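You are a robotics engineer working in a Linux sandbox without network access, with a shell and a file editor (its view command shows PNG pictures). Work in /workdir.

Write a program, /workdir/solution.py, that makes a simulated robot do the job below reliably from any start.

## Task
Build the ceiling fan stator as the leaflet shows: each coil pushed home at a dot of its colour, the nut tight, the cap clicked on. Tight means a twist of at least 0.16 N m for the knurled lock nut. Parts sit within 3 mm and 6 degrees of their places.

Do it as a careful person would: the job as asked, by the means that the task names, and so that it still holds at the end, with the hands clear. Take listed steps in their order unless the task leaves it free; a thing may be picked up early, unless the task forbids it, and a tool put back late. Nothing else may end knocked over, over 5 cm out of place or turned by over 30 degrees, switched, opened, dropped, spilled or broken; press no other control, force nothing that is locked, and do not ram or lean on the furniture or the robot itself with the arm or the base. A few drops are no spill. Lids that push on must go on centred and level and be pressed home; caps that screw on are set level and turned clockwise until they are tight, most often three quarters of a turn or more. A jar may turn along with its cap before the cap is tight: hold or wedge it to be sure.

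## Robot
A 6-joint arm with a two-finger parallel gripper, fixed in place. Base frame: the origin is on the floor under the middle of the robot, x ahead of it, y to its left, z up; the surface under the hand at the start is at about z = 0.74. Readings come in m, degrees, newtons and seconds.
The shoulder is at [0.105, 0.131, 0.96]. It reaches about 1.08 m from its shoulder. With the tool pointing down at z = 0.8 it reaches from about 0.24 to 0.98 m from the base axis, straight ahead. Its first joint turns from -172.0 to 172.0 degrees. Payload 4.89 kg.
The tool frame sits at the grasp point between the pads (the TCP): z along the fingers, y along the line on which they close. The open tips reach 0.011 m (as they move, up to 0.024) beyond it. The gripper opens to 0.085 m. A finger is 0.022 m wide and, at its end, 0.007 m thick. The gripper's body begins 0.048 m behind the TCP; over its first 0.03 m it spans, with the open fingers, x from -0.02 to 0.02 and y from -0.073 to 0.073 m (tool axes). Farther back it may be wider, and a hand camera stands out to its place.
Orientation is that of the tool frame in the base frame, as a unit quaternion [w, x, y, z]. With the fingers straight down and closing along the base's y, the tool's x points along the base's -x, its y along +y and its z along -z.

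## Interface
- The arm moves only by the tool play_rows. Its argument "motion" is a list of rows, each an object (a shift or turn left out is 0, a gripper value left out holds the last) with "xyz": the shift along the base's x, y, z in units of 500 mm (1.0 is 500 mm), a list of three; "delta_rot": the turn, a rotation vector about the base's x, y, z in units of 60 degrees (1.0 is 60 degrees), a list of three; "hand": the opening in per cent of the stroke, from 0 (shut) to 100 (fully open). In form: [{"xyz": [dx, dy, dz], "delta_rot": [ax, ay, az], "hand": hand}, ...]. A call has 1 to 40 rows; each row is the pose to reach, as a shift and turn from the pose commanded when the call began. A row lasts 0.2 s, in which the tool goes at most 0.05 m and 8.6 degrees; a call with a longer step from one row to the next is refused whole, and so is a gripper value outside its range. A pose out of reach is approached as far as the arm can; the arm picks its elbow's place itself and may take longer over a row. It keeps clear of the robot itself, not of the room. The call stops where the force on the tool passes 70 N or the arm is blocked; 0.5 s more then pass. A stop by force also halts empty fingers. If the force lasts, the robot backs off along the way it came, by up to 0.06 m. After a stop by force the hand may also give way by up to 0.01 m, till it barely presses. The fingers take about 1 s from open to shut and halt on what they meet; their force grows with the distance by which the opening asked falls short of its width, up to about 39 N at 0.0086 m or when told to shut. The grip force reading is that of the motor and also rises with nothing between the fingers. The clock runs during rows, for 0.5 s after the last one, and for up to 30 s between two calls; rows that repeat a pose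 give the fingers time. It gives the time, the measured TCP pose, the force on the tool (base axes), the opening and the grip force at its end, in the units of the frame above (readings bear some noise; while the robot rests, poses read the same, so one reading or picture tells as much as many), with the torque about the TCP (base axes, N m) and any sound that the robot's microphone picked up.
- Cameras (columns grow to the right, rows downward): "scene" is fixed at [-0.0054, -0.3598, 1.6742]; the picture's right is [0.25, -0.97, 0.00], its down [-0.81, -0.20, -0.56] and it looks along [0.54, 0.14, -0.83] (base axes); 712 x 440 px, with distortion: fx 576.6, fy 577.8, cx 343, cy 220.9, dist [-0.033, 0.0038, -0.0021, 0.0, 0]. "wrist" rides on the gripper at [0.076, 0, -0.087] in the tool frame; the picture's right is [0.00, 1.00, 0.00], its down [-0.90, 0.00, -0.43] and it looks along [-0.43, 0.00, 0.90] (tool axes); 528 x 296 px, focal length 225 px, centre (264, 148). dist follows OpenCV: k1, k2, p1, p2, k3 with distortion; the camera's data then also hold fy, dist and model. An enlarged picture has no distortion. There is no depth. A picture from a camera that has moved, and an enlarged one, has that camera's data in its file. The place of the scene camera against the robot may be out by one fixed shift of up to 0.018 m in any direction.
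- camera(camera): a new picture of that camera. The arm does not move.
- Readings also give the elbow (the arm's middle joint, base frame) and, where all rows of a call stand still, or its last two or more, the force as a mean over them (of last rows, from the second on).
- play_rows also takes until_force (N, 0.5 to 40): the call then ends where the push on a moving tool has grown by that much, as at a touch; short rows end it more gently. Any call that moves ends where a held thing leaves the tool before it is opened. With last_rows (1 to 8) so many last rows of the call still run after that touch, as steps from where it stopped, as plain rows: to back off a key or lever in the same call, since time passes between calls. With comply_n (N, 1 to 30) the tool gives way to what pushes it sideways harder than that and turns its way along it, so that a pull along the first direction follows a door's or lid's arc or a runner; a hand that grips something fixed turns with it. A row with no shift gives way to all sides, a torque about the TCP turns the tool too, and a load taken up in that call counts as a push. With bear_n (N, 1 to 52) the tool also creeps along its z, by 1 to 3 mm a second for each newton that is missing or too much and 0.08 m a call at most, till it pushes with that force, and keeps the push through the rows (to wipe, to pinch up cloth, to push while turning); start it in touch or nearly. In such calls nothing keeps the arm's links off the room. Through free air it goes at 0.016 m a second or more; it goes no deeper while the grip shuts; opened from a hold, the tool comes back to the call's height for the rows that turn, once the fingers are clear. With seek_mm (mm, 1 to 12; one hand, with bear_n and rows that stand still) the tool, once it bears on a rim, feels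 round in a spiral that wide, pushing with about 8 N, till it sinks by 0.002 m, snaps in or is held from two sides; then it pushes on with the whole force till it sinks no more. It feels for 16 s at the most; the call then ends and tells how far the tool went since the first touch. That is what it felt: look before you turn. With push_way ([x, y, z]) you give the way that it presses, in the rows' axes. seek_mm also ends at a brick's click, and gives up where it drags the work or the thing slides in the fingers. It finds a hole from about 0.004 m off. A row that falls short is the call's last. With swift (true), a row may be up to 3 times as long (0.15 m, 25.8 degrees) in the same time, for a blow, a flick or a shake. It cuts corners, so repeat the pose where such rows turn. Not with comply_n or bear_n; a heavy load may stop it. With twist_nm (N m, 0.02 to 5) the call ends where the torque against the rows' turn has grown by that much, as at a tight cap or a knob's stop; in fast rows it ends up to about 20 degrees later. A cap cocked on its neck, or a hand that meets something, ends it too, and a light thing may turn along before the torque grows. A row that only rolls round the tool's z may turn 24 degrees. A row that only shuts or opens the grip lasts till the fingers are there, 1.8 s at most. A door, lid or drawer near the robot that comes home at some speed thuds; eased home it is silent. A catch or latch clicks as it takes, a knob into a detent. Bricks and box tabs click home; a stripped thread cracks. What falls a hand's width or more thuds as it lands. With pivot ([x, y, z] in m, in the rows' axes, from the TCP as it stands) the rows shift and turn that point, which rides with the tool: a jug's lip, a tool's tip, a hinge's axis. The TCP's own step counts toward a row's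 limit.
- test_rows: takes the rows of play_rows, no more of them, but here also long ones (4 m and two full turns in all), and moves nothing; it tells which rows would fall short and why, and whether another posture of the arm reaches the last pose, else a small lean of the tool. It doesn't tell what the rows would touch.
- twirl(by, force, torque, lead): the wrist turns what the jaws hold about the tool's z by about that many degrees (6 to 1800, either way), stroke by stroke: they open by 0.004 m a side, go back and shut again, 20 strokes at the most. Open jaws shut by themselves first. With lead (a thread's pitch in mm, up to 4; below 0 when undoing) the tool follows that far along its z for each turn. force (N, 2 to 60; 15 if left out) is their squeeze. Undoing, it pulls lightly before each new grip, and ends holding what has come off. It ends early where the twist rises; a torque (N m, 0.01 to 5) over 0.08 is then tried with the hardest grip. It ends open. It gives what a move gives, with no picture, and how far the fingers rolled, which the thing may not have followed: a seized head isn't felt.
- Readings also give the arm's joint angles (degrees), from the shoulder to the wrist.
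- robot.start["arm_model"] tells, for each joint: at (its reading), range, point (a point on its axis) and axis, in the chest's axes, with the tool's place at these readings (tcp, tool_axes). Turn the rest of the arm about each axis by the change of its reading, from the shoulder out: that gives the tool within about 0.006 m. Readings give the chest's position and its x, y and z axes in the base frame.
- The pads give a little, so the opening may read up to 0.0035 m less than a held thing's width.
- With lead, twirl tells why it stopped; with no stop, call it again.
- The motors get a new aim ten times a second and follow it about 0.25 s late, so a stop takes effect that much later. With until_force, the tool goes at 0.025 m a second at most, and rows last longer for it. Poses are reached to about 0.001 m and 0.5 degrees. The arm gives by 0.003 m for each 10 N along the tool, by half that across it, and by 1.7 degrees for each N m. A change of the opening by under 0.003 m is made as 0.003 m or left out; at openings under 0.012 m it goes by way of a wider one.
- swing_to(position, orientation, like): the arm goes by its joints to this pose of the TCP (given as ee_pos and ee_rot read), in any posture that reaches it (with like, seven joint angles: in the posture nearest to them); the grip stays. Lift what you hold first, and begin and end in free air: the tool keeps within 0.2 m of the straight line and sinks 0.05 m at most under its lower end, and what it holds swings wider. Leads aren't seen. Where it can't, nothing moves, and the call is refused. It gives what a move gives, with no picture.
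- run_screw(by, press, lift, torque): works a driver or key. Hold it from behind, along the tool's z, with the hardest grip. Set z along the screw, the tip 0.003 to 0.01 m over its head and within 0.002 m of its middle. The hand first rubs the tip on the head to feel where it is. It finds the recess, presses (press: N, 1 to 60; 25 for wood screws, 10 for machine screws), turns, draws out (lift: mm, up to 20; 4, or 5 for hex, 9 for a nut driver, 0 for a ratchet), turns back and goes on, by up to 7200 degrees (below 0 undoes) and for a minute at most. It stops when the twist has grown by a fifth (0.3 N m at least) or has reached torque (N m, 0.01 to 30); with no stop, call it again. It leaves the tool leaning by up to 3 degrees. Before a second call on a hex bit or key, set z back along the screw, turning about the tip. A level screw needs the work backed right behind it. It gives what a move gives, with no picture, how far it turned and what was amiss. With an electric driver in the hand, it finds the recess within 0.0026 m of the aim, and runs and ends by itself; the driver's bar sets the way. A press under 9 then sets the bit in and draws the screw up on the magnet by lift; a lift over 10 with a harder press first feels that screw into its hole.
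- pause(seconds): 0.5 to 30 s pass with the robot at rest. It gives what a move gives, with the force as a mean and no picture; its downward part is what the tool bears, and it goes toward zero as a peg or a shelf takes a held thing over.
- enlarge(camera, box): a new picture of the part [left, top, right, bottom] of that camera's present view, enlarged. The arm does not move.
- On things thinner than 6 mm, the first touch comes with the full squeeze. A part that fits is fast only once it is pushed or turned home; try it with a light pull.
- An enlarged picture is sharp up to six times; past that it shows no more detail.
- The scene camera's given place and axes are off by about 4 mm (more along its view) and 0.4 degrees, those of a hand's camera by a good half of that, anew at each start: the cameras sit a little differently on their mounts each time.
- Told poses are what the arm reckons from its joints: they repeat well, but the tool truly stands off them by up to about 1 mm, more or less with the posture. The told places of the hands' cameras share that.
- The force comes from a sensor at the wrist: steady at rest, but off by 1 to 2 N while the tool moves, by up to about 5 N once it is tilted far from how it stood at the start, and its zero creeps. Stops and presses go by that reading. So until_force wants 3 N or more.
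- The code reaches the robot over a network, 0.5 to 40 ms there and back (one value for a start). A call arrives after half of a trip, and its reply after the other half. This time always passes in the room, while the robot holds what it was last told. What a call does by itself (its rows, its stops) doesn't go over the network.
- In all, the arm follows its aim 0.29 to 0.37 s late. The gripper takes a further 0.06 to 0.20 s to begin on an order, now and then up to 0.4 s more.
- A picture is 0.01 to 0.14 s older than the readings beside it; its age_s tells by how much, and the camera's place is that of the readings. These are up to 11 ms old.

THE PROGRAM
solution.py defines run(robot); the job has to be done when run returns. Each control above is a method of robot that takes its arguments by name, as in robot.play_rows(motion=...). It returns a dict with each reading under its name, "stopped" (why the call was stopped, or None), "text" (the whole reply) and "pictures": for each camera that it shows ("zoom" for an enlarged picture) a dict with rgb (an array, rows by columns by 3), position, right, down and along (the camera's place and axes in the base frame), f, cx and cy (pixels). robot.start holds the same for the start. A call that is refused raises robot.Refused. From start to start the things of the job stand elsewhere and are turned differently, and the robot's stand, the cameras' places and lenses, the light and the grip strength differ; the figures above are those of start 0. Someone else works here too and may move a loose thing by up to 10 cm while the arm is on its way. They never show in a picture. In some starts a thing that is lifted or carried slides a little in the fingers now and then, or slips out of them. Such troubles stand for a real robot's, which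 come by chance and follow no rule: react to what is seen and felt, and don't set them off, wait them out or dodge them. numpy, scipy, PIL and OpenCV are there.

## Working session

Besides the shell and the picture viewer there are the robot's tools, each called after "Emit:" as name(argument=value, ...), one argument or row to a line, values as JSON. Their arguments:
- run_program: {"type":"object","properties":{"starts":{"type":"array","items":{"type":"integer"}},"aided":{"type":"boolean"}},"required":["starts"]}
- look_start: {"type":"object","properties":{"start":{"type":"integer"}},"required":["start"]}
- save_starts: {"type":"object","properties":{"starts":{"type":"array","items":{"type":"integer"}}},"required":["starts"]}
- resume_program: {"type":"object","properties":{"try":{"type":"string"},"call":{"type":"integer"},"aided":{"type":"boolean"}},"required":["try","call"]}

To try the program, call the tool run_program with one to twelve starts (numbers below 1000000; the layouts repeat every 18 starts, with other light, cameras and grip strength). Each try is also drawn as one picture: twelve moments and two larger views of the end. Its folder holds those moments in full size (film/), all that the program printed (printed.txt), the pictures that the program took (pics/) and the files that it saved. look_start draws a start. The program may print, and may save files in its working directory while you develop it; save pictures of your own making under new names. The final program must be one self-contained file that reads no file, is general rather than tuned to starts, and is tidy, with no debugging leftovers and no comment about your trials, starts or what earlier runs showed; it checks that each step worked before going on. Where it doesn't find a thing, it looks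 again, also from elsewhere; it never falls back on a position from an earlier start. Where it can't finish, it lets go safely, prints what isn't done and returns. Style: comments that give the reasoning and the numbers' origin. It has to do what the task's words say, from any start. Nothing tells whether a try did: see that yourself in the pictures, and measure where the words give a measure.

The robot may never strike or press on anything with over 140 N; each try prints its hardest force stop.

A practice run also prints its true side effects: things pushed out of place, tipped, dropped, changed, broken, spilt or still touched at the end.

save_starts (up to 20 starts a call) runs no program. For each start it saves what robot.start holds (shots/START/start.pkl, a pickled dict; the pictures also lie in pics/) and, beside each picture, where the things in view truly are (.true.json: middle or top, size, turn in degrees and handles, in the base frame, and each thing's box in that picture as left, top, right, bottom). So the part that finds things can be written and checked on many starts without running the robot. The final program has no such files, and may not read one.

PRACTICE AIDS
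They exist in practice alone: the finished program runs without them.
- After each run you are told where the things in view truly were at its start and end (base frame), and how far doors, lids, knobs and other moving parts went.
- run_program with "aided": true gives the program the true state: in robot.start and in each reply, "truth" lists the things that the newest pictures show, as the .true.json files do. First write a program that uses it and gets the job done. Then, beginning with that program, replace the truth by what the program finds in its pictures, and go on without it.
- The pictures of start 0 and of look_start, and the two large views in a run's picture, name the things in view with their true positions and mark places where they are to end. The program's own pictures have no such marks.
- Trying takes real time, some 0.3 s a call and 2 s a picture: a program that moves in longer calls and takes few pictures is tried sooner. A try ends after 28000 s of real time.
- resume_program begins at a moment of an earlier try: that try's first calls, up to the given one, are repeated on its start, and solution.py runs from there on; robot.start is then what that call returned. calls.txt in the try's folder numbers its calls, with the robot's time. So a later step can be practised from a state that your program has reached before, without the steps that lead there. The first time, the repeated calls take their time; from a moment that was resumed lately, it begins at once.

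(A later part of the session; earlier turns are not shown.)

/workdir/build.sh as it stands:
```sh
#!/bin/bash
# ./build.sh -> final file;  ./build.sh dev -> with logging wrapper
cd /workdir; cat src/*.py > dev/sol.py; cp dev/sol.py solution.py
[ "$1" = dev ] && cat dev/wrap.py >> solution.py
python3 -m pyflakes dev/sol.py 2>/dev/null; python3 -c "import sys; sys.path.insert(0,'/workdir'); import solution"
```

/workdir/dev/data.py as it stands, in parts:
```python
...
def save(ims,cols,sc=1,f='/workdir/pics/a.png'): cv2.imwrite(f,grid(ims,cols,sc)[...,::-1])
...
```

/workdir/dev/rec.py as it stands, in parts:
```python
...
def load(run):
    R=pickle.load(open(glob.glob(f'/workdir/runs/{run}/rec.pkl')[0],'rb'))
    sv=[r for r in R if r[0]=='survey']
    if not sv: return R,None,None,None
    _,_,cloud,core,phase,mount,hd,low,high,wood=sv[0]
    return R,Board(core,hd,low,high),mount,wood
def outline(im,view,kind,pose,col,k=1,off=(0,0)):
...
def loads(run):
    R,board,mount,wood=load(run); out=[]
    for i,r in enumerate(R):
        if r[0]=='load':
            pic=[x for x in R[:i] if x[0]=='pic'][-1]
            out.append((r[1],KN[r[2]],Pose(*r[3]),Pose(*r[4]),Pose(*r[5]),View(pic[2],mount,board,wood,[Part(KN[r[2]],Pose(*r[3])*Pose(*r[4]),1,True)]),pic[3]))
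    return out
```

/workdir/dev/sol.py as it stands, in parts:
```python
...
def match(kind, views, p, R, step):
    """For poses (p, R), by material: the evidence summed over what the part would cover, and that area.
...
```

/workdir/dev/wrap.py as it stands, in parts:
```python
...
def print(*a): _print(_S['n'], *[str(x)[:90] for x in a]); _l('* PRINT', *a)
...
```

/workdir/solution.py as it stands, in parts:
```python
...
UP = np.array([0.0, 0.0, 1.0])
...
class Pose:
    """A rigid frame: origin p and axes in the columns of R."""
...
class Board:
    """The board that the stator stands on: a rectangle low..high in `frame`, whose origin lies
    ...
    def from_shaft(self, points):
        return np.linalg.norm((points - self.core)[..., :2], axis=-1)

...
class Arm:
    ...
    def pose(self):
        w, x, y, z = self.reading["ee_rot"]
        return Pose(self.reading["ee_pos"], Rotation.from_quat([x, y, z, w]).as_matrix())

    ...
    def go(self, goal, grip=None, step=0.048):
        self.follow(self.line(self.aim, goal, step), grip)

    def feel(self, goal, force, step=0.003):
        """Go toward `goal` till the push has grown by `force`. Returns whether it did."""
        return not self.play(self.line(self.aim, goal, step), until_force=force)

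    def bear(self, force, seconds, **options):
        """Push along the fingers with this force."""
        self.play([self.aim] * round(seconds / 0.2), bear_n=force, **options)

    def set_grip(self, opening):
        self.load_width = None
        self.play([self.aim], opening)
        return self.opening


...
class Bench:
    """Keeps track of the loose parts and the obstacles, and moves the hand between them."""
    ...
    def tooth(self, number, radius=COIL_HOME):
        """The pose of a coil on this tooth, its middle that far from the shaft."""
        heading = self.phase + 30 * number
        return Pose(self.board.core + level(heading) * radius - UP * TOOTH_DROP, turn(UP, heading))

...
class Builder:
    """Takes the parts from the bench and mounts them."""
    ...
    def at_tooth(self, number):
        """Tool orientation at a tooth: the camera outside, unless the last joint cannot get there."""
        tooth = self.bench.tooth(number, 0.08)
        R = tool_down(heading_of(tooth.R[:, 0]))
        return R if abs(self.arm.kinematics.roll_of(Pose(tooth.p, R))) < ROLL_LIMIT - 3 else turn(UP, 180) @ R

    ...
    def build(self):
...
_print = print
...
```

Emit:
run_program(
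  starts=[1,2,4,7],
  aided=true,
)

```text
start 1: the program ran to its end; ended at 1024 s after 675 calls; force stops 0; side effects: cf cup is still touched; picture: runs/014_start1/film.png
truly, at the start (base frame, m): red coil middle [0.749, -0.183, 0.766], turned -90.0 degrees; red coil middle [0.799, -0.134, 0.766], turned -45.0 degrees; yellow coil middle [0.795, -0.053, 0.766], turned -135.0 degrees; yellow coil middle [0.718, -0.131, 0.766], turned -135.0 degrees; blue coil middle [0.668, 0.093, 0.754], turned 73.0 degrees; blue coil middle [0.753, -0.011, 0.766], turned -45.0 degrees; red coil middle [0.655, 0.035, 0.766], turned 142.0 degrees; red coil middle [0.732, -0.087, 0.766], turned -31.0 degrees; yellow coil middle [0.675, -0.088, 0.766], turned -45.0 degrees; yellow coil middle [0.709, -0.023, 0.766], turned -5.0 degrees; blue coil middle [0.883, -0.056, 0.751], turned 170.0 degrees; blue coil middle [0.613, -0.086, 0.766], turned -149.0 degrees; joint cup middle [0.485, -0.484, 0.757], turned 165.0 degrees; shaft spacer middle [0.452, -0.377, 0.762], turned -159.0 degrees; shaft bearing middle [0.472, -0.312, 0.757], turned -82.0 degrees; fibre washer middle [0.392, -0.414, 0.763], turned -135.0 degrees
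truly, at the end (base frame, m): red coil middle [0.636, -0.198, 0.809], turned -135.0 degrees; red coil middle [0.552, -0.282, 0.809], turned 45.0 degrees; yellow coil middle [0.635, -0.282, 0.809], turned 135.0 degrees; yellow coil middle [0.579, -0.183, 0.809], turned 105.0 degrees; blue coil middle [0.653, -0.256, 0.809], turned 164.0 degrees; blue coil middle [0.537, -0.255, 0.809], turned 15.0 degrees; red coil middle [0.578, -0.297, 0.809], turned -105.0 degrees; red coil middle [0.61, -0.182, 0.809], turned -107.0 degrees; yellow coil middle [0.553, -0.198, 0.809], turned -45.0 degrees; yellow coil middle [0.609, -0.297, 0.809], turned 105.0 degrees; blue coil middle [0.651, -0.225, 0.809], turned -165.0 degrees; blue coil middle [0.537, -0.224, 0.809], turned 165.0 degrees; joint cup middle [0.567, -0.358, 0.997], turned 77.0 degrees; shaft spacer middle [0.452, -0.377, 0.762], turned -159.0 degrees; shaft bearing middle [0.472, -0.312, 0.757], turned -82.0 degrees; fibre washer middle [0.392, -0.414, 0.763], turned -135.0 degrees
474 again: the joint cup slid in the fingers
502 again: the joint cup slid in the fingers
530 again: the joint cup slid in the fingers
559 again: the joint cup slid in the fingers
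587 again: the joint cup slid in the fingers
616 again: the joint cup slid in the fingers
645 again: the joint cup slid in the fingers
674 again: the joint cup slid in the fingers
674 Not finished: the joint cup slid in the fingers

start 2: the program ran to its end; ended at 1060 s after 703 calls; force stops 0; side effects: cf cup is still touched; picture: runs/014_start2/film.png
truly, at the start (base frame, m): red coil middle [0.901, -0.157, 0.766], turned 105.0 degrees; red coil middle [0.885, -0.097, 0.766], turned -79.0 degrees; yellow coil middle [0.94, 0.039, 0.751], turned -34.0 degrees; yellow coil middle [0.812, -0.129, 0.766], turned -78.0 degrees; blue coil middle [0.799, 0.092, 0.766], turned 126.0 degrees; blue coil middle [0.859, 0.025, 0.766], turned -45.0 degrees; red coil middle [0.732, 0.043, 0.766], turned -71.0 degrees; red coil middle [0.863, -0.034, 0.766], turned 178.0 degrees; yellow coil middle [0.781, -0.053, 0.766], turned -45.0 degrees; yellow coil middle [0.82, -0.014, 0.766], turned -45.0 degrees; blue coil middle [0.962, -0.101, 0.766], turned -75.0 degrees; blue coil middle [0.749, 0.003, 0.766], turned 39.0 degrees; joint cup middle [0.62, -0.418, 0.757], turned -31.0 degrees; shaft spacer middle [0.579, -0.277, 0.762], turned 18.0 degrees; shaft bearing middle [0.551, -0.325, 0.757], turned -135.0 degrees; fibre washer middle [0.498, -0.378, 0.763], turned -135.0 degrees
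truly, at the end (base frame, m): red coil middle [0.742, -0.163, 0.809], turned 45.0 degrees; red coil middle [0.716, -0.147, 0.809], turned -107.0 degrees; yellow coil middle [0.744, -0.248, 0.809], turned 133.0 degrees; yellow coil middle [0.659, -0.163, 0.809], turned -45.0 degrees; blue coil middle [0.758, -0.19, 0.809], turned 15.0 degrees; blue coil middle [0.644, -0.22, 0.809], turned 15.0 degrees; red coil middle [0.685, -0.262, 0.809], turned -105.0 degrees; red coil middle [0.659, -0.247, 0.809], turned -135.0 degrees; yellow coil middle [0.685, -0.148, 0.809], turned -77.0 degrees; yellow coil middle [0.716, -0.264, 0.809], turned 103.0 degrees; blue coil middle [0.76, -0.221, 0.809], turned -17.0 degrees; blue coil middle [0.644, -0.19, 0.809], turned -15.0 degrees; joint cup middle [0.762, -0.103, 0.997], turned 56.0 degrees; shaft spacer middle [0.579, -0.277, 0.762], turned 18.0 degrees; shaft bearing middle [0.552, -0.325, 0.757], turned -135.0 degrees; fibre washer middle [0.499, -0.378, 0.763], turned -135.0 degrees
77 again: the fingers did not close on the red coil
501 again: the joint cup slid in the fingers
529 again: the joint cup slid in the fingers
559 again: the joint cup slid in the fingers
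589 again: the joint cup slid in the fingers
618 again: the joint cup slid in the fingers
646 again: the joint cup slid in the fingers
674 again: the joint cup slid in the fingers
702 again: the joint cup slid in the fingers
702 Not finished: the joint cup slid in the fingers

start 4: the program ran to its end; ended at 830 s after 539 calls; force stops 0; side effects: none; picture: runs/014_start4/film.png
truly, at the start (base frame, m): red coil middle [0.778, -0.316, 0.766], turned 62.0 degrees; red coil middle [0.799, -0.276, 0.766], turned -45.0 degrees; yellow coil middle [0.795, -0.195, 0.766], turned -135.0 degrees; yellow coil middle [0.718, -0.272, 0.766], turned -135.0 degrees; blue coil middle [0.676, -0.008, 0.751], turned -60.0 degrees; blue coil middle [0.776, -0.153, 0.766], turned 61.0 degrees; red coil middle [0.632, -0.112, 0.766], turned -152.0 degrees; red coil middle [0.757, -0.234, 0.766], turned -135.0 degrees; yellow coil middle [0.675, -0.23, 0.766], turned -45.0 degrees; yellow coil middle [0.714, -0.204, 0.766], turned 150.0 degrees; blue coil middle [0.864, -0.269, 0.766], turned -39.0 degrees; blue coil middle [0.603, -0.189, 0.766], turned 134.0 degrees; joint cup middle [0.522, -0.512, 0.757], turned -135.0 degrees; shaft spacer middle [0.437, -0.59, 0.762], turned 102.0 degrees; shaft bearing middle [0.468, -0.41, 0.757], turned 41.0 degrees; fibre washer middle [0.392, -0.555, 0.763], turned -135.0 degrees
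truly, at the end (base frame, m): red coil middle [0.635, -0.341, 0.809], turned 45.0 degrees; red coil middle [0.55, -0.426, 0.809], turned 47.0 degrees; yellow coil middle [0.639, -0.428, 0.809], turned 133.0 degrees; yellow coil middle [0.578, -0.324, 0.809], turned 103.0 degrees; blue coil middle [0.651, -0.367, 0.809], turned 15.0 degrees; blue coil middle [0.537, -0.397, 0.809], turned 15.0 degrees; red coil middle [0.578, -0.442, 0.809], turned -107.0 degrees; red coil middle [0.61, -0.324, 0.809], turned 74.0 degrees; yellow coil middle [0.553, -0.341, 0.809], turned -45.0 degrees; yellow coil middle [0.609, -0.44, 0.809], turned -77.0 degrees; blue coil middle [0.653, -0.399, 0.809], turned 164.0 degrees; blue coil middle [0.537, -0.367, 0.809], turned 165.0 degrees; joint cup middle [0.522, -0.512, 0.757], turned -135.0 degrees; shaft spacer middle [0.437, -0.59, 0.762], turned 102.0 degrees; shaft bearing middle [0.468, -0.41, 0.757], turned 41.0 degrees; fibre washer middle [0.392, -0.555, 0.763], turned -135.0 degrees
101 again: the fingers did not close on the red coil
128 again: the red coil slid in the fingers
199 again: the yellow coil slid in the fingers
265 again: the part slipped out of the fingers
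538 Not finished: no loose blue coil is to be seen

start 7: the program ran to its end; ended at 1170 s after 772 calls; force stops 0; side effects: cf spacer is still touched; picture: runs/014_start7/film.png
truly, at the start (base frame, m): red coil middle [0.889, -0.306, 0.766], turned -112.0 degrees; red coil middle [0.905, -0.241, 0.766], turned -45.0 degrees; yellow coil middle [0.961, -0.134, 0.751], turned -47.0 degrees; yellow coil middle [0.789, -0.243, 0.766], turned -45.0 degrees; blue coil middle [0.854, -0.069, 0.766], turned 121.0 degrees; blue coil middle [0.859, -0.117, 0.766], turned -45.0 degrees; red coil middle [0.776, -0.145, 0.766], turned -132.0 degrees; red coil middle [0.863, -0.198, 0.766], turned -135.0 degrees; yellow coil middle [0.781, -0.195, 0.766], turned -45.0 degrees; yellow coil middle [0.82, -0.156, 0.766], turned -45.0 degrees; blue coil middle [0.95, -0.257, 0.766], turned -95.0 degrees; blue coil middle [0.706, -0.13, 0.766], turned -140.0 degrees; joint cup middle [0.665, -0.48, 0.757], turned -130.0 degrees; shaft spacer middle [0.609, -0.518, 0.762], turned -111.0 degrees; shaft bearing middle [0.588, -0.439, 0.757], turned 161.0 degrees; fibre washer middle [0.498, -0.52, 0.763], turned -135.0 degrees
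truly, at the end (base frame, m): red coil middle [0.741, -0.305, 0.809], turned -135.0 degrees; red coil middle [0.684, -0.404, 0.809], turned 75.0 degrees; yellow coil middle [0.741, -0.389, 0.809], turned -45.0 degrees; yellow coil middle [0.684, -0.289, 0.809], turned -77.0 degrees; blue coil middle [0.756, -0.331, 0.809], turned 15.0 degrees; blue coil middle [0.759, -0.363, 0.809], turned 163.0 degrees; red coil middle [0.715, -0.288, 0.809], turned 74.0 degrees; red coil middle [0.658, -0.388, 0.809], turned -135.0 degrees; yellow coil middle [0.658, -0.305, 0.809], turned -45.0 degrees; yellow coil middle [0.715, -0.405, 0.809], turned 103.0 degrees; blue coil middle [0.642, -0.362, 0.809], turned 15.0 degrees; blue coil middle [0.642, -0.331, 0.809], turned -15.0 degrees; joint cup middle [0.699, -0.347, 0.821], turned -87.0 degrees; shaft spacer middle [0.662, -0.461, 1.002], turned -106.0 degrees; shaft bearing middle [0.587, -0.439, 0.757], turned 161.0 degrees; fibre washer middle [0.498, -0.52, 0.763], turned -135.0 degrees
612 again: the spacer slid in the fingers
634 again: the spacer slid in the fingers
657 again: the spacer slid in the fingers
680 again: the spacer slid in the fingers
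702 again: the spacer slid in the fingers
725 again: the spacer slid in the fingers
748 again: the spacer slid in the fingers
771 again: the spacer slid in the fingers
771 Not finished: the spacer slid in the fingers
```

```bash
cd /workdir && ls runs/014_start4; grep -h '^\* \(load\|amiss\|press\|stator\)' runs/014_start4/log.txt | cut -c1-150; for s in 1 2 7; do grep -h '^\* \(load [js]\|amiss\|press\|stator\)' runs/014_start$s/log.txt | cut -c1-150 | head -9; done; grep -h -B4 'MOUNTED' runs/014_start4/log.txt | grep 'until_force\|MOUNTED' | cut -c1-130
```

```text
calls.txt
film
film.png
log.txt
pics
printed.txt
rec.pkl
solution.py
* stator [593.7, -382.7, 815.8] 44.87 [0.51, -0.98, -0.34, 0.69, 0.71, 1.77]
* load red coil 0.91 pitch 0.7 [([0.4, -0.2, 0.3], 0)]
* load red coil 0.46 pitch 0.5 [([1.0, 0.3, -0.4], 0)]
* load red coil -0.2 pitch 0.5 [([-0.9, 0.7, 0.1], 0)]
* load red coil -0.97 pitch 0.1 [([-0.5, -0.2, 0.2], 0)]
* load red coil 1.09 pitch 0.6 [([0.9, 0.6, 0.3], 0)]
* load red coil 3.06 pitch -0.0 [([0.8, -0.6, 3.4], 0)]
* load red coil 0.44 pitch 0.9 [([0.8, 0.4, -0.1], 0)]
* load red coil 0.95 pitch 0.7 [([-0.2, 0.3, -0.4], 0)]
* load red coil 0.57 pitch 1.3 [([-0.8, 0.1, 0.7], 0)]
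* load red coil 0.45 pitch 0.5 [([-0.3, -0.3, 0.6], 0)]
* load yellow coil 0.87 pitch 1.4 [([-0.9, -0.1, 0.6], 0)]
* load yellow coil -0.3 pitch 0.2 [([-0.2, -0.1, 0.1], 0)]
* load yellow coil 0.23 pitch 0.9 [([0.5, 0.3, -0.1], 0)]
* load yellow coil 0.2 pitch 0.1 [([0.4, 0.0, 0.1], 0)]
* load yellow coil 0.68 pitch 1.1 [([1.0, -0.4, -0.3], 0)]
* load yellow coil 0.44 pitch 0.7 [([0.6, 0.5, -0.4], 0)]
* load yellow coil 0.76 pitch 0.2 [([0.5, 0.3, 0.2], 0)]
* load yellow coil 1.49 pitch 1.0 [([1.3, 0.9, -0.0], 0)]
* load yellow coil 1.56 pitch 0.7 [([0.6, -0.1, 0.2], 0)]
* load yellow coil 0.43 pitch 1.4 [([-0.9, 0.6, 0.4], 0)]
* load yellow coil 0.13 pitch 0.1 [([0.1, 0.6, 0.7], 0)]
* load blue coil 0.07 pitch 0.9 [([0.5, 0.5, -0.5], 0)]
* load blue coil 0.33 pitch 1.1 [([0.7, 0.4, -1.1], 0)]
* load blue coil 0.52 pitch 1.5 [([-1.0, -0.2, 0.4], 0)]
* load blue coil 0.38 pitch 1.7 [([-1.0, -0.1, 0.4], 0)]
* load blue coil 0.04 pitch 0.9 [([-0.2, 0.0, 0.1], 0)]
* load blue coil -0.31 pitch -0.3 [([-0.9, -0.2, -0.1], 0)]
* load blue coil 1.04 pitch 1.0 [([1.1, 0.1, 0.5], 180)]
* load blue coil 0.78 pitch 0.5 [([0.8, -0.6, 0.5], 180)]
* amiss {0: np.float64(0.003206182459275787), 3: np.float64(0.0039046396980964362), 4: np.float64(0.0030861898916225653), 5: None, 6: np.float64(0.003
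* stator [593.6, -240.4, 815.7] 44.99 [-0.85, 0.04, -1.52, -2.67, 1.62, -1.16]
* amiss {0: np.float64(0.0030794770381945688), 2: np.float64(0.003166621586237188), 3: np.float64(0.003911110727545552), 4: np.float64(0.0034365098571
* load joint cup 0.99 pitch -5.3 [([0.2, 0.1, 0.9], 0)]
* load joint cup 6.61 pitch 21.4 [([-0.3, 0.2, 0.4], 0)]
* load joint cup 5.05 pitch 15.6 [([0.2, 0.0, 0.9], 0)]
* load joint cup 6.46 pitch 20.5 [([-0.4, 0.3, 0.1], 0)]
* load joint cup 4.82 pitch 15.0 [([0.2, -0.1, 0.3], 0)]
* load joint cup 5.72 pitch 20.2 [([-0.3, 0.2, -0.2], 0)]
* load joint cup 4.69 pitch 14.9 [([-0.6, 0.7, 0.6], 0)]
* stator [700.9, -204.7, 816.5] 45.47 [2.26, -4.61, 0.18, -0.48, -5.44, -1.4]
* amiss {0: np.float64(0.0029732849859878), 3: np.float64(0.0020794207200644007), 4: np.float64(0.002772875930588531), 6: np.float64(0.004763844014116
* load joint cup 1.18 pitch -4.4 [([0.8, -1.0, 1.4], 0)]
* load joint cup -5.37 pitch -34.9 [([0.8, -0.4, 0.9], 0)]
* load joint cup 1.63 pitch -4.2 [([0.8, -0.4, 1.7], 0)]
* load joint cup -5.84 pitch -34.6 [([1.3, -0.4, 1.3], 0)]
* load joint cup 1.45 pitch -4.5 [([0.9, -1.0, 0.9], 0)]
* load joint cup -4.31 pitch -34.1 [([0.8, -0.4, 0.3], 0)]
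* load joint cup 1.25 pitch -5.6 [([0.8, -0.9, 2.0], 0)]
* stator [699.8, -346.2, 815.7] 44.99 [0.37, 1.46, -0.99, -4.31, -1.5, -0.94]
* amiss {0: np.float64(0.0038439302537709177), 3: np.float64(0.0024647895519693984), 4: np.float64(0.0033609524298281353), 6: np.float64(0.00415019775
* load joint cup 4.53 pitch 17.4 [([-1.1, -0.5, 0.9], 0)]
* load joint cup 5.41 pitch 20.1 [([-1.1, -0.2, 0.5], 0)]
* press 0.3 False
* load spacer 0.33 pitch -3.8 [([-1.1, -0.3, 0.1], 0)]
* load spacer -0.6 pitch 15.8 [([-0.7, -0.5, -0.4], 0)]
* load spacer 0.16 pitch -3.5 [([-1.0, -0.1, 0.0], 0)]
* load spacer -0.17 pitch 19.9 [([-0.5, -0.8, -0.1], 0)]
#62 104.0 play_ 13 {'until_force': 14} [0.6508, -0.3254, 0.8275] [0.6, 1.6, 0.1] 0.0 0.0159 0.0 ['stopped in row 13: the force on 
* MOUNTED 0 [0.0, 0.0]
#87 145.4 play_ 13 {'until_force': 14} [0.6148, -0.3045, 0.827] [-0.1, 1.1, 0.2] 0.01 0.0159 0.0 ['stopped in row 13: the force on
* MOUNTED 1 [0.0, 0.0]
#156 248.2 play_ 13 {'until_force': 14} [0.537, -0.4393, 0.8269] [-1.7, -0.8, -0.1] 0.02 0.0159 0.1 ['stopped in row 13: the force
* MOUNTED 6 [0.0, 0.0]
#181 287.9 play_ 13 {'until_force': 14} [0.573, -0.4602, 0.8274] [-1.2, -1.0, -0.3] 0.01 0.0159 0.0 ['stopped in row 13: the force
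* MOUNTED 7 [0.0, 0.0]
#227 358.6 play_ 13 {'until_force': 14} [0.5729, -0.3044, 0.8268] [-1.0, 1.7, -0.4] 0.01 0.0159 0.0 ['stopped in row 13: the force
* MOUNTED 2 [0.0, 0.0]
#251 394.3 play_ 13 {'until_force': 14} [0.5372, -0.3253, 0.8269] [-2.0, 1.1, 0.2] 0.01 0.0159 0.0 ['stopped in row 13: the force 
* MOUNTED 3 [0.0, 0.0]
#293 453.7 play_ 13 {'until_force': 14} [0.6139, -0.4602, 0.8279] [-0.1, -1.1, -1.0] 0.0 0.0159 0.1 ['stopped in row 13: the force
* MOUNTED 8 [0.0, 0.0]
#329 507.1 play_ 13 {'until_force': 14} [0.6509, -0.4392, 0.8279] [0.5, -1.5, -0.7] 0.01 0.0159 0.1 ['stopped in row 13: the force
* MOUNTED 9 [0.7, 0.0]
#354 544.1 play_ 13 {'until_force': 14} [0.5158, -0.3608, 0.8271] [-0.8, 0.2, 0.0] 0.02 0.0159 0.0 ['stopped in row 13: the force 
* MOUNTED 4 [0.7, 0.0]
#379 583.9 play_ 13 {'until_force': 14} [0.5159, -0.4022, 0.8274] [-1.7, -1.1, 0.2] 0.01 0.0159 0.1 ['stopped in row 13: the force
* MOUNTED 5 [0.7, 0.0]
#404 625.3 play_ 13 {'until_force': 14} [0.6713, -0.4043, 0.8275] [0.9, -0.3, -0.3] 0.01 0.0159 0.1 ['stopped in row 13: the force
* MOUNTED 10 [0.7, 0.0]
#455 711.9 play_ 13 {'until_force': 14} [0.6718, -0.3628, 0.827] [1.2, 0.7, -0.3] 0.02 0.0159 0.1 ['stopped in row 13: the force o
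* MOUNTED 11 [0.7, 0.0]
```

```bash
cd /workdir && grep -c heard runs/014_start*/log.txt; grep -n 'heard' runs/014_start*/log.txt | cut -c1-220 | head; sed -n '/^#55 /,/^#66 /p' runs/014_start4/log.txt | cut -c1-130; sed -n 60,66p runs/014_start4/calls.txt | cut -c1-150
cat > dev/resume.py <<'E'
# python3 dev/resume.py 014_start4 body.py  -> solution.py for resume_program; body defines body(b)
import sys,os; sys.path.insert(0,'/workdir/dev')
os.system('/workdir/build.sh dev')
from rec import *
run,body=sys.argv[1:3]
R=pickle.load(open(f'/workdir/runs/{run}/rec.pkl','rb'))
_,_,cloud,core,phase,mount,hd,low,high,wood=[r for r in R if r[0]=='survey'][0]
st=pickle.load(open('/workdir/shots/0/start.pkl','rb'))
L=lambda a: np.asarray(a,float).tolist()
big=np.round(cloud[(cloud[:,2]>0.79)&(np.linalg.norm((cloud-core)[:,:2],axis=1)>.1)][::4].astype(float),3)
src=open('/workdir/solution.py').read()+f'''
_ARM = {dict((k,(L(v) if not isinstance(v,str) else v)) for k,v in st['arm_model'].items() if k in ('point','axis','tcp','tool_axes'))!r}
def _run(robot):
    robot.start = dict(robot.start); robot.start.setdefault('arm_model', _ARM)
    robot.start['pictures'] = robot.camera(camera='wrist')['pictures']
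    b = Builder(robot); b.core = np.array({L(core)}); b.eyes.mount = np.array({L(mount)}); b.eyes.wood = np.array({L(wood)})
    b.arm.grip = b.arm.opening; b.arm.aim_sure = False
    b.bench = Bench(b.arm, b.eyes, Board(b.core, {hd}, {L(low)}, {L(high)}), {phase})
    b.bench.cloud = np.array({big.tolist()})
    _REC.append(('survey', 0, b.bench.cloud, b.core, b.bench.phase, b.eyes.mount, {hd}, b.bench.board.low, b.bench.board.high, b.eyes.wood))
    body(b)
'''+open(body).read()
open('/workdir/solution.py','w').write(src)
E
cat > /tmp/body.py <<'E'
def body(b):
    arm, bench = b.arm, b.bench; R = b.at_tooth(0); inward = -bench.tooth(0).R[:, 0]
    def at(r, dz=0.018): return Pose(bench.tooth(0, r).p + UP * dz, R)
    def r(): return round(1000 * float(bench.board.from_shaft(arm.pose.p)), 1)
    def pull(tag):
        arm.go(at(0.099), grip=0.03); arm.set_grip(0.03); arm.go(at(0.064), step=0.005); arm.set_grip(0)
        for k in range(1, 5):
            arm.go(at(0.064 + 0.001 * k)); _print(tag, 'pull', r(), round(float(np.dot(arm.reading['force'], inward)), 1), end=' | ')
        _print()
        arm.set_grip(0.03); arm.go(at(0.099), step=0.01); arm.set_grip(0.016)
    pull('first')
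    for f in (20, 32, 46):
        arm.feel(at(0.078), 4, step=0.003)
        arm.bear(f, 6.0, push_way=inward.tolist())
        _print(f, r(), arm.reading['force'], [l for l in arm.reading['text'].split('\n') if 'heard' in l])
        arm.go(at(0.099), step=0.005)
        pull(f)
E
python3 dev/resume.py 014_start4 /tmp/body.py
```

```text
runs/014_start1/log.txt:0
runs/014_start2/log.txt:0
runs/014_start4/log.txt:0
runs/014_start7/log.txt:0
#55 93.1 play_ 3  [0.668, -0.3084, 0.8278] [-0.6, 0.3, -0.3] 0.01 0.022 38.3 
#56 enlarge
* load red coil 0.46 pitch 0.5 [([1.0, 0.3, -0.4], 0)]
#57 94.4 play_ 3  [0.6568, -0.3191, 0.8278] [-0.3, 1.0, -0.1] 0.01 0.022 37.8 
#58 96.5 play_ 7 {'until_force': 6} [0.6436, -0.3325, 0.8274] [-0.3, 0.7, -0.1] 0.02 0.022 37.9 
#59 97.5 play_ 1  [0.6437, -0.3325, 0.8274] [-0.3, 0.9, 0.3] 0.03 0.0267 0.0 
#60 99.2 play_ 5  [0.6633, -0.3124, 0.8272] [-0.6, 0.5, 0.2] 0.02 0.0267 0.1 
#61 100.6 play_ 3  [0.6633, -0.3124, 0.8272] [-0.5, 0.5, 0.3] 0.02 0.0159 0.0 
#62 104.0 play_ 13 {'until_force': 14} [0.6508, -0.3254, 0.8275] [0.6, 1.6, 0.1] 0.0 0.0159 0.0 ['stopped in row 13: the force on 
#63 105.5 play_ 4  [0.6634, -0.3126, 0.8275] [-0.6, 0.1, 0.2] 0.02 0.0159 0.0 
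#64 106.8 play_ 3  [0.6633, -0.3127, 0.8275] [-0.8, 0.3, 0.0] 0.01 0.0159 0.0 
* MOUNTED 0 [0.0, 0.0]
#65 108.7 play_ 6  [0.6641, -0.3129, 0.9258] [-0.7, 0.2, 0.1] 0.04 0.0159 0.1 
#66 113.2 play_ 19  [0.7752, -0.2098, 0.932] [-0.9, 0.2, 0.1] 0.03 0.0853 0.0 
60 99.2 s play_rows
61 100.6 s play_rows
62 104.0 s play_rows
63 105.5 s play_rows
64 106.8 s play_rows
65 108.7 s play_rows
66 113.2 s play_rows
```

Emit:
resume_program(
  try="014_start4",
  call=63,
  aided=true,
)

```text
start 4: the program ran to its end; ended at 209 s after 58 calls; force stops 0; side effects: none; picture: runs/015_start4/film.png
truly, at the start (base frame, m): red coil middle [0.778, -0.316, 0.766], turned 62.0 degrees; red coil middle [0.799, -0.276, 0.766], turned -45.0 degrees; yellow coil middle [0.795, -0.195, 0.766], turned -135.0 degrees; yellow coil middle [0.718, -0.272, 0.766], turned -135.0 degrees; blue coil middle [0.676, -0.008, 0.751], turned -60.0 degrees; blue coil middle [0.776, -0.153, 0.766], turned 61.0 degrees; red coil middle [0.632, -0.112, 0.766], turned -152.0 degrees; red coil middle [0.757, -0.234, 0.766], turned -135.0 degrees; yellow coil middle [0.675, -0.23, 0.766], turned -45.0 degrees; yellow coil middle [0.714, -0.204, 0.766], turned 150.0 degrees; blue coil middle [0.864, -0.269, 0.766], turned -39.0 degrees; blue coil middle [0.603, -0.189, 0.766], turned 134.0 degrees; joint cup middle [0.522, -0.512, 0.757], turned -135.0 degrees; shaft spacer middle [0.437, -0.59, 0.762], turned 102.0 degrees; shaft bearing middle [0.468, -0.41, 0.757], turned 41.0 degrees; fibre washer middle [0.392, -0.555, 0.763], turned -135.0 degrees
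truly, at the end (base frame, m): red coil middle [0.581, -0.394, 0.809], turned 45.0 degrees; red coil middle [0.746, -0.33, 0.766], turned -45.0 degrees; yellow coil middle [0.743, -0.248, 0.766], turned -135.0 degrees; yellow coil middle [0.665, -0.326, 0.766], turned -135.0 degrees; red coil middle [0.58, -0.165, 0.766], turned -152.0 degrees; red coil middle [0.704, -0.287, 0.766], turned -135.0 degrees; yellow coil middle [0.623, -0.283, 0.766], turned -45.0 degrees; yellow coil middle [0.662, -0.257, 0.766], turned 150.0 degrees; blue coil middle [0.811, -0.323, 0.766], turned -39.0 degrees; blue coil middle [0.551, -0.242, 0.766], turned 134.0 degrees; joint cup middle [0.467, -0.564, 0.757], turned -135.0 degrees; shaft spacer middle [0.382, -0.642, 0.762], turned 102.0 degrees; shaft bearing middle [0.414, -0.462, 0.757], turned 41.0 degrees; fibre washer middle [0.337, -0.606, 0.763], turned -135.0 degrees; knurled lock nut middle [0.357, -0.511, 0.758], turned -8.0 degrees; shaft cap middle [0.254, -0.563, 0.761], turned -140.0 degrees
first pull 64.5 0.1 | first pull 65.1 1.1 | first pull 66.7 0.1 | first pull 67.1 0.9 | 
20 80.5 [12.9, 11.6, -1.0] []
20 pull 65.6 0.6 | 20 pull 65.9 2.1 | 20 pull 67.0 0.8 | 20 pull 68.4 0.8 | 
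32 57.9 [17.8, 16.7, -0.4] []
32 pull 64.7 0.1 | 32 pull 66.0 0.4 | 32 pull 66.0 0.2 | 32 pull 67.4 0.4 | 
46 4.6 [14.4, 14.2, 1.1] []
46 pull 65.1 0.2 | 46 pull 65.5 0.5 | 46 pull 66.4 0.4 | 46 pull 67.9 0.4 |
```

```bash
cd /workdir
cat > /tmp/a.py <<'E'
import sys; sys.path.insert(0,'/workdir/dev')
from rec import *
ims=[]
for run,sel in (('014_start1',slice(0,2)),('014_start2',slice(0,2)),('014_start7',slice(0,4))):
    L=[l for l in loads(run) if l[1].is_round][sel]
    for n,kind,tool,exp,fit,view,truth in L:
        im=view.rgb.copy(); outline(im,view,kind,tool*exp,(0,255,0)); ims.append(im[:,64:464])
L=loads('014_start4')
for i in (4,5,14,15):
    n,kind,tool,exp,fit,view,truth=L[i]; im=view.rgb.copy(); outline(im,view,kind,tool*exp,(0,255,0)); ims.append(im[:,64:464]); print(n,(fit.p-exp.p)*1000)
save(ims,4,.8)
E
python3 /tmp/a.py; grep -n -B12 'PRINT again: the .* slid' runs/014_start4/log.txt | cut -c1-140
```

```text
123 [0.88714568 0.         0.64068233]
128 [2.48316937 0.         1.79330496]
241 [0.55481214 0.         0.38600449]
245 [0.36286273 0.         0.25245778]
157-#119 190.7 play_ 8  [0.762, -0.3266, 0.926] [-0.1, 0.3, -0.2] 0.05 0.0336 0.1 
158-#120 192.6 play_ 6  [0.7624, -0.3268, 0.8195] [-0.8, 0.4, 0.4] 0.03 0.0336 0.1 
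159-#121 194.7 play_ 7 {'until_force': 5} [0.7623, -0.327, 0.7844] [-0.4, 0.0, -0.2] 0.03 0.0336 0.0 
160-#122 195.9 play_ 1  [0.7623, -0.327, 0.7845] [-0.6, 0.0, 0.0] 0.03 0.022 37.9 
161-#123 enlarge
162-* load red coil 1.09 pitch 0.6 [([0.9, 0.6, 0.3], 0)]
163-#124 197.4 play_ 4  [0.7624, -0.3266, 0.8195] [-0.6, -0.2, -0.7] 0.02 0.022 37.5 
164-#125 199.1 play_ 4  [0.7622, -0.3265, 0.871] [-0.6, -0.1, -0.3] 0.01 0.022 37.8 
165-#126 202.9 play_ 16  [0.5192, -0.457, 0.8708] [-0.7, 0.2, -0.8] 0.03 0.022 37.8 
166-#127 204.4 play_ 4  [0.5192, -0.457, 0.8276] [-0.9, 0.1, -0.4] 0.0 0.022 37.8 
167-#128 enlarge
168-* load red coil 3.06 pitch -0.0 [([0.8, -0.6, 3.4], 0)]
169:* PRINT again: the red coil slid in the fingers
--
244-#190 300.8 play_ 8  [0.7174, -0.2731, 0.9258] [-0.2, -0.2, -0.1] 0.01 0.0339 0.0 
245-#191 302.6 play_ 6  [0.7179, -0.2735, 0.8189] [-0.8, 0.3, -0.1] 0.03 0.0339 0.0 
246-#192 304.7 play_ 7 {'until_force': 5} [0.7182, -0.2736, 0.7847] [-1.0, 0.1, 0.0] 0.0 0.0339 0.1 
247-#193 306.2 play_ 1  [0.7182, -0.2736, 0.7848] [-0.8, -0.1, 0.3] 0.01 0.022 37.6 
248-#194 enlarge
249-* load yellow coil 0.87 pitch 1.4 [([-0.9, -0.1, 0.6], 0)]
250-#195 307.7 play_ 4  [0.7177, -0.2735, 0.8197] [-0.4, 0.2, -0.3] 0.02 0.022 37.8 
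251-#196 309.1 play_ 3  [0.7178, -0.2734, 0.8273] [-0.4, 0.0, -0.7] 0.04 0.022 38.5 
252-#197 315.9 play_ 31  [0.5671, -0.2807, 0.8273] [-0.5, 0.2, -0.2] 0.03 0.022 37.9 
253-#198 317.2 play_ 3  [0.5671, -0.2807, 0.8273] [-0.5, 0.1, -0.3] 0.03 0.022 37.4 
254-#199 enlarge
255-* load yellow coil -0.3 pitch 0.2 [([-0.2, -0.1, 0.1], 0)]
256:* PRINT again: the yellow coil slid in the fingers
```

View /workdir/pics/a.png

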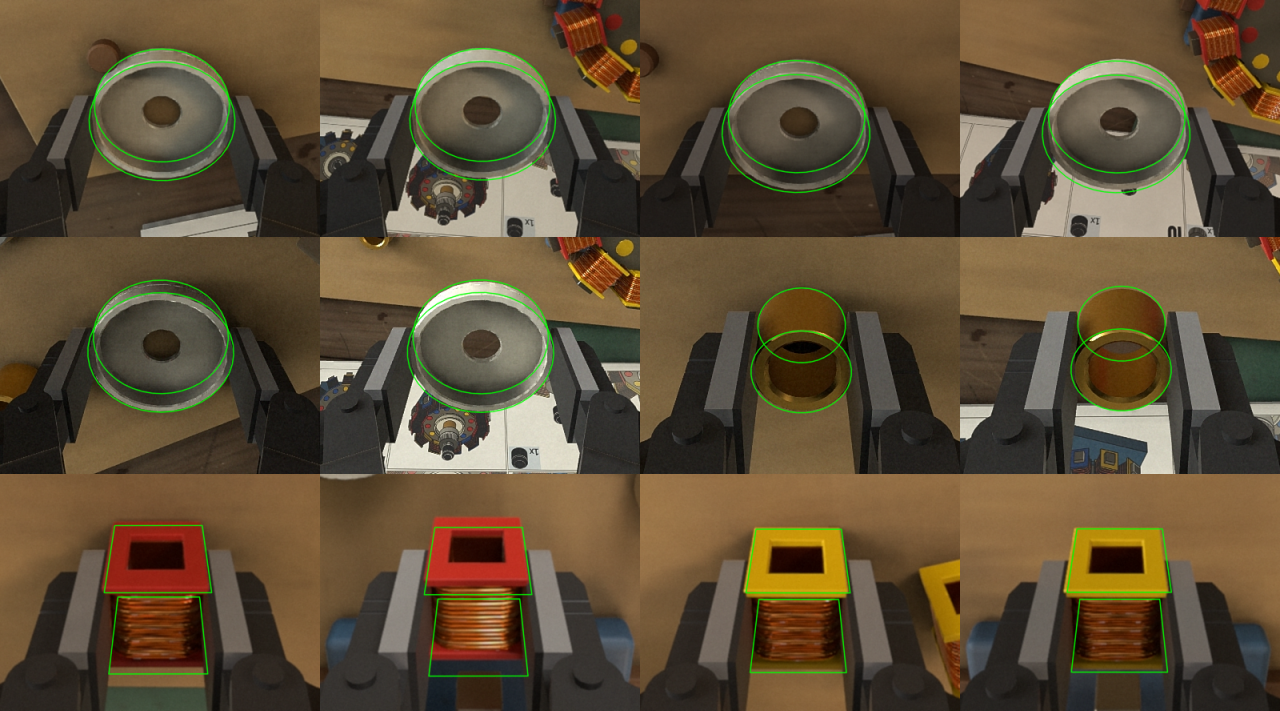

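```bash
cd /workdir && cat > /tmp/a.py <<'E'
import sys; sys.path.insert(0,'/workdir/dev')
from rec import *
import sol
for run in ('014_start1','014_start2','014_start4','014_start7'):
    L=[l for l in loads(run) if not l[1].is_round]; out=[]; prev=None
    for n,kind,tool,exp,fit,view,truth in L:
        pose=tool*exp; d=np.arange(-.004,.014,.0001)
        sc=match(kind,[view],pose.p+d[:,None]*tool.R[:,2],np.repeat(pose.R[None],len(d),0),1.0)[0].sum(1)
        z=d[sc.argmax()]*1000
        if prev and n-prev[0]<9: out.append('%s%.1f/%.1f'%(kind.name[0],prev[1],z-prev[1])); prev=None
        else: prev=(n,z)
    print(run,' '.join(out))
E
python3 /tmp/a.py
```

```text
014_start1 r0.2/0.4 r0.9/0.6 r0.5/-0.1 r0.4/-0.7 y0.7/0.7 y1.2/-0.7 y0.9/-0.4 y0.9/1.0 b-0.3/0.1 b0.8/-0.9 b1.0/-0.5 b1.1/-0.3
014_start2 r1.9/-0.4 r1.4/-0.2 r1.3/-0.3 r-0.1/0.4 y1.3/-0.7 y1.2/-0.1 y-0.0/0.0 y0.4/0.5 b0.2/-0.6 b1.4/-0.6 b2.0/-0.2 b1.3/-1.2
014_start4 r1.7/-0.6 r0.1/-1.0 r2.0/3.3 r1.0/0.7 r1.2/0.0 y1.4/-1.5 y0.5/0.1 y1.2/-0.2 y2.3/0.2 y0.5/0.1 b0.3/0.3 b0.8/-0.2 b0.5/-0.6 b1.8/-0.5
014_start7 r0.3/0.2 r0.3/-0.4 r-1.3/-0.2 r-0.0/-0.4 y0.7/-0.3 y0.1/0.2 y0.9/-0.8 y1.3/0.3 b0.3/0.6 b0.5/0.0 b0.4/-0.9 b0.5/-0.2
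```

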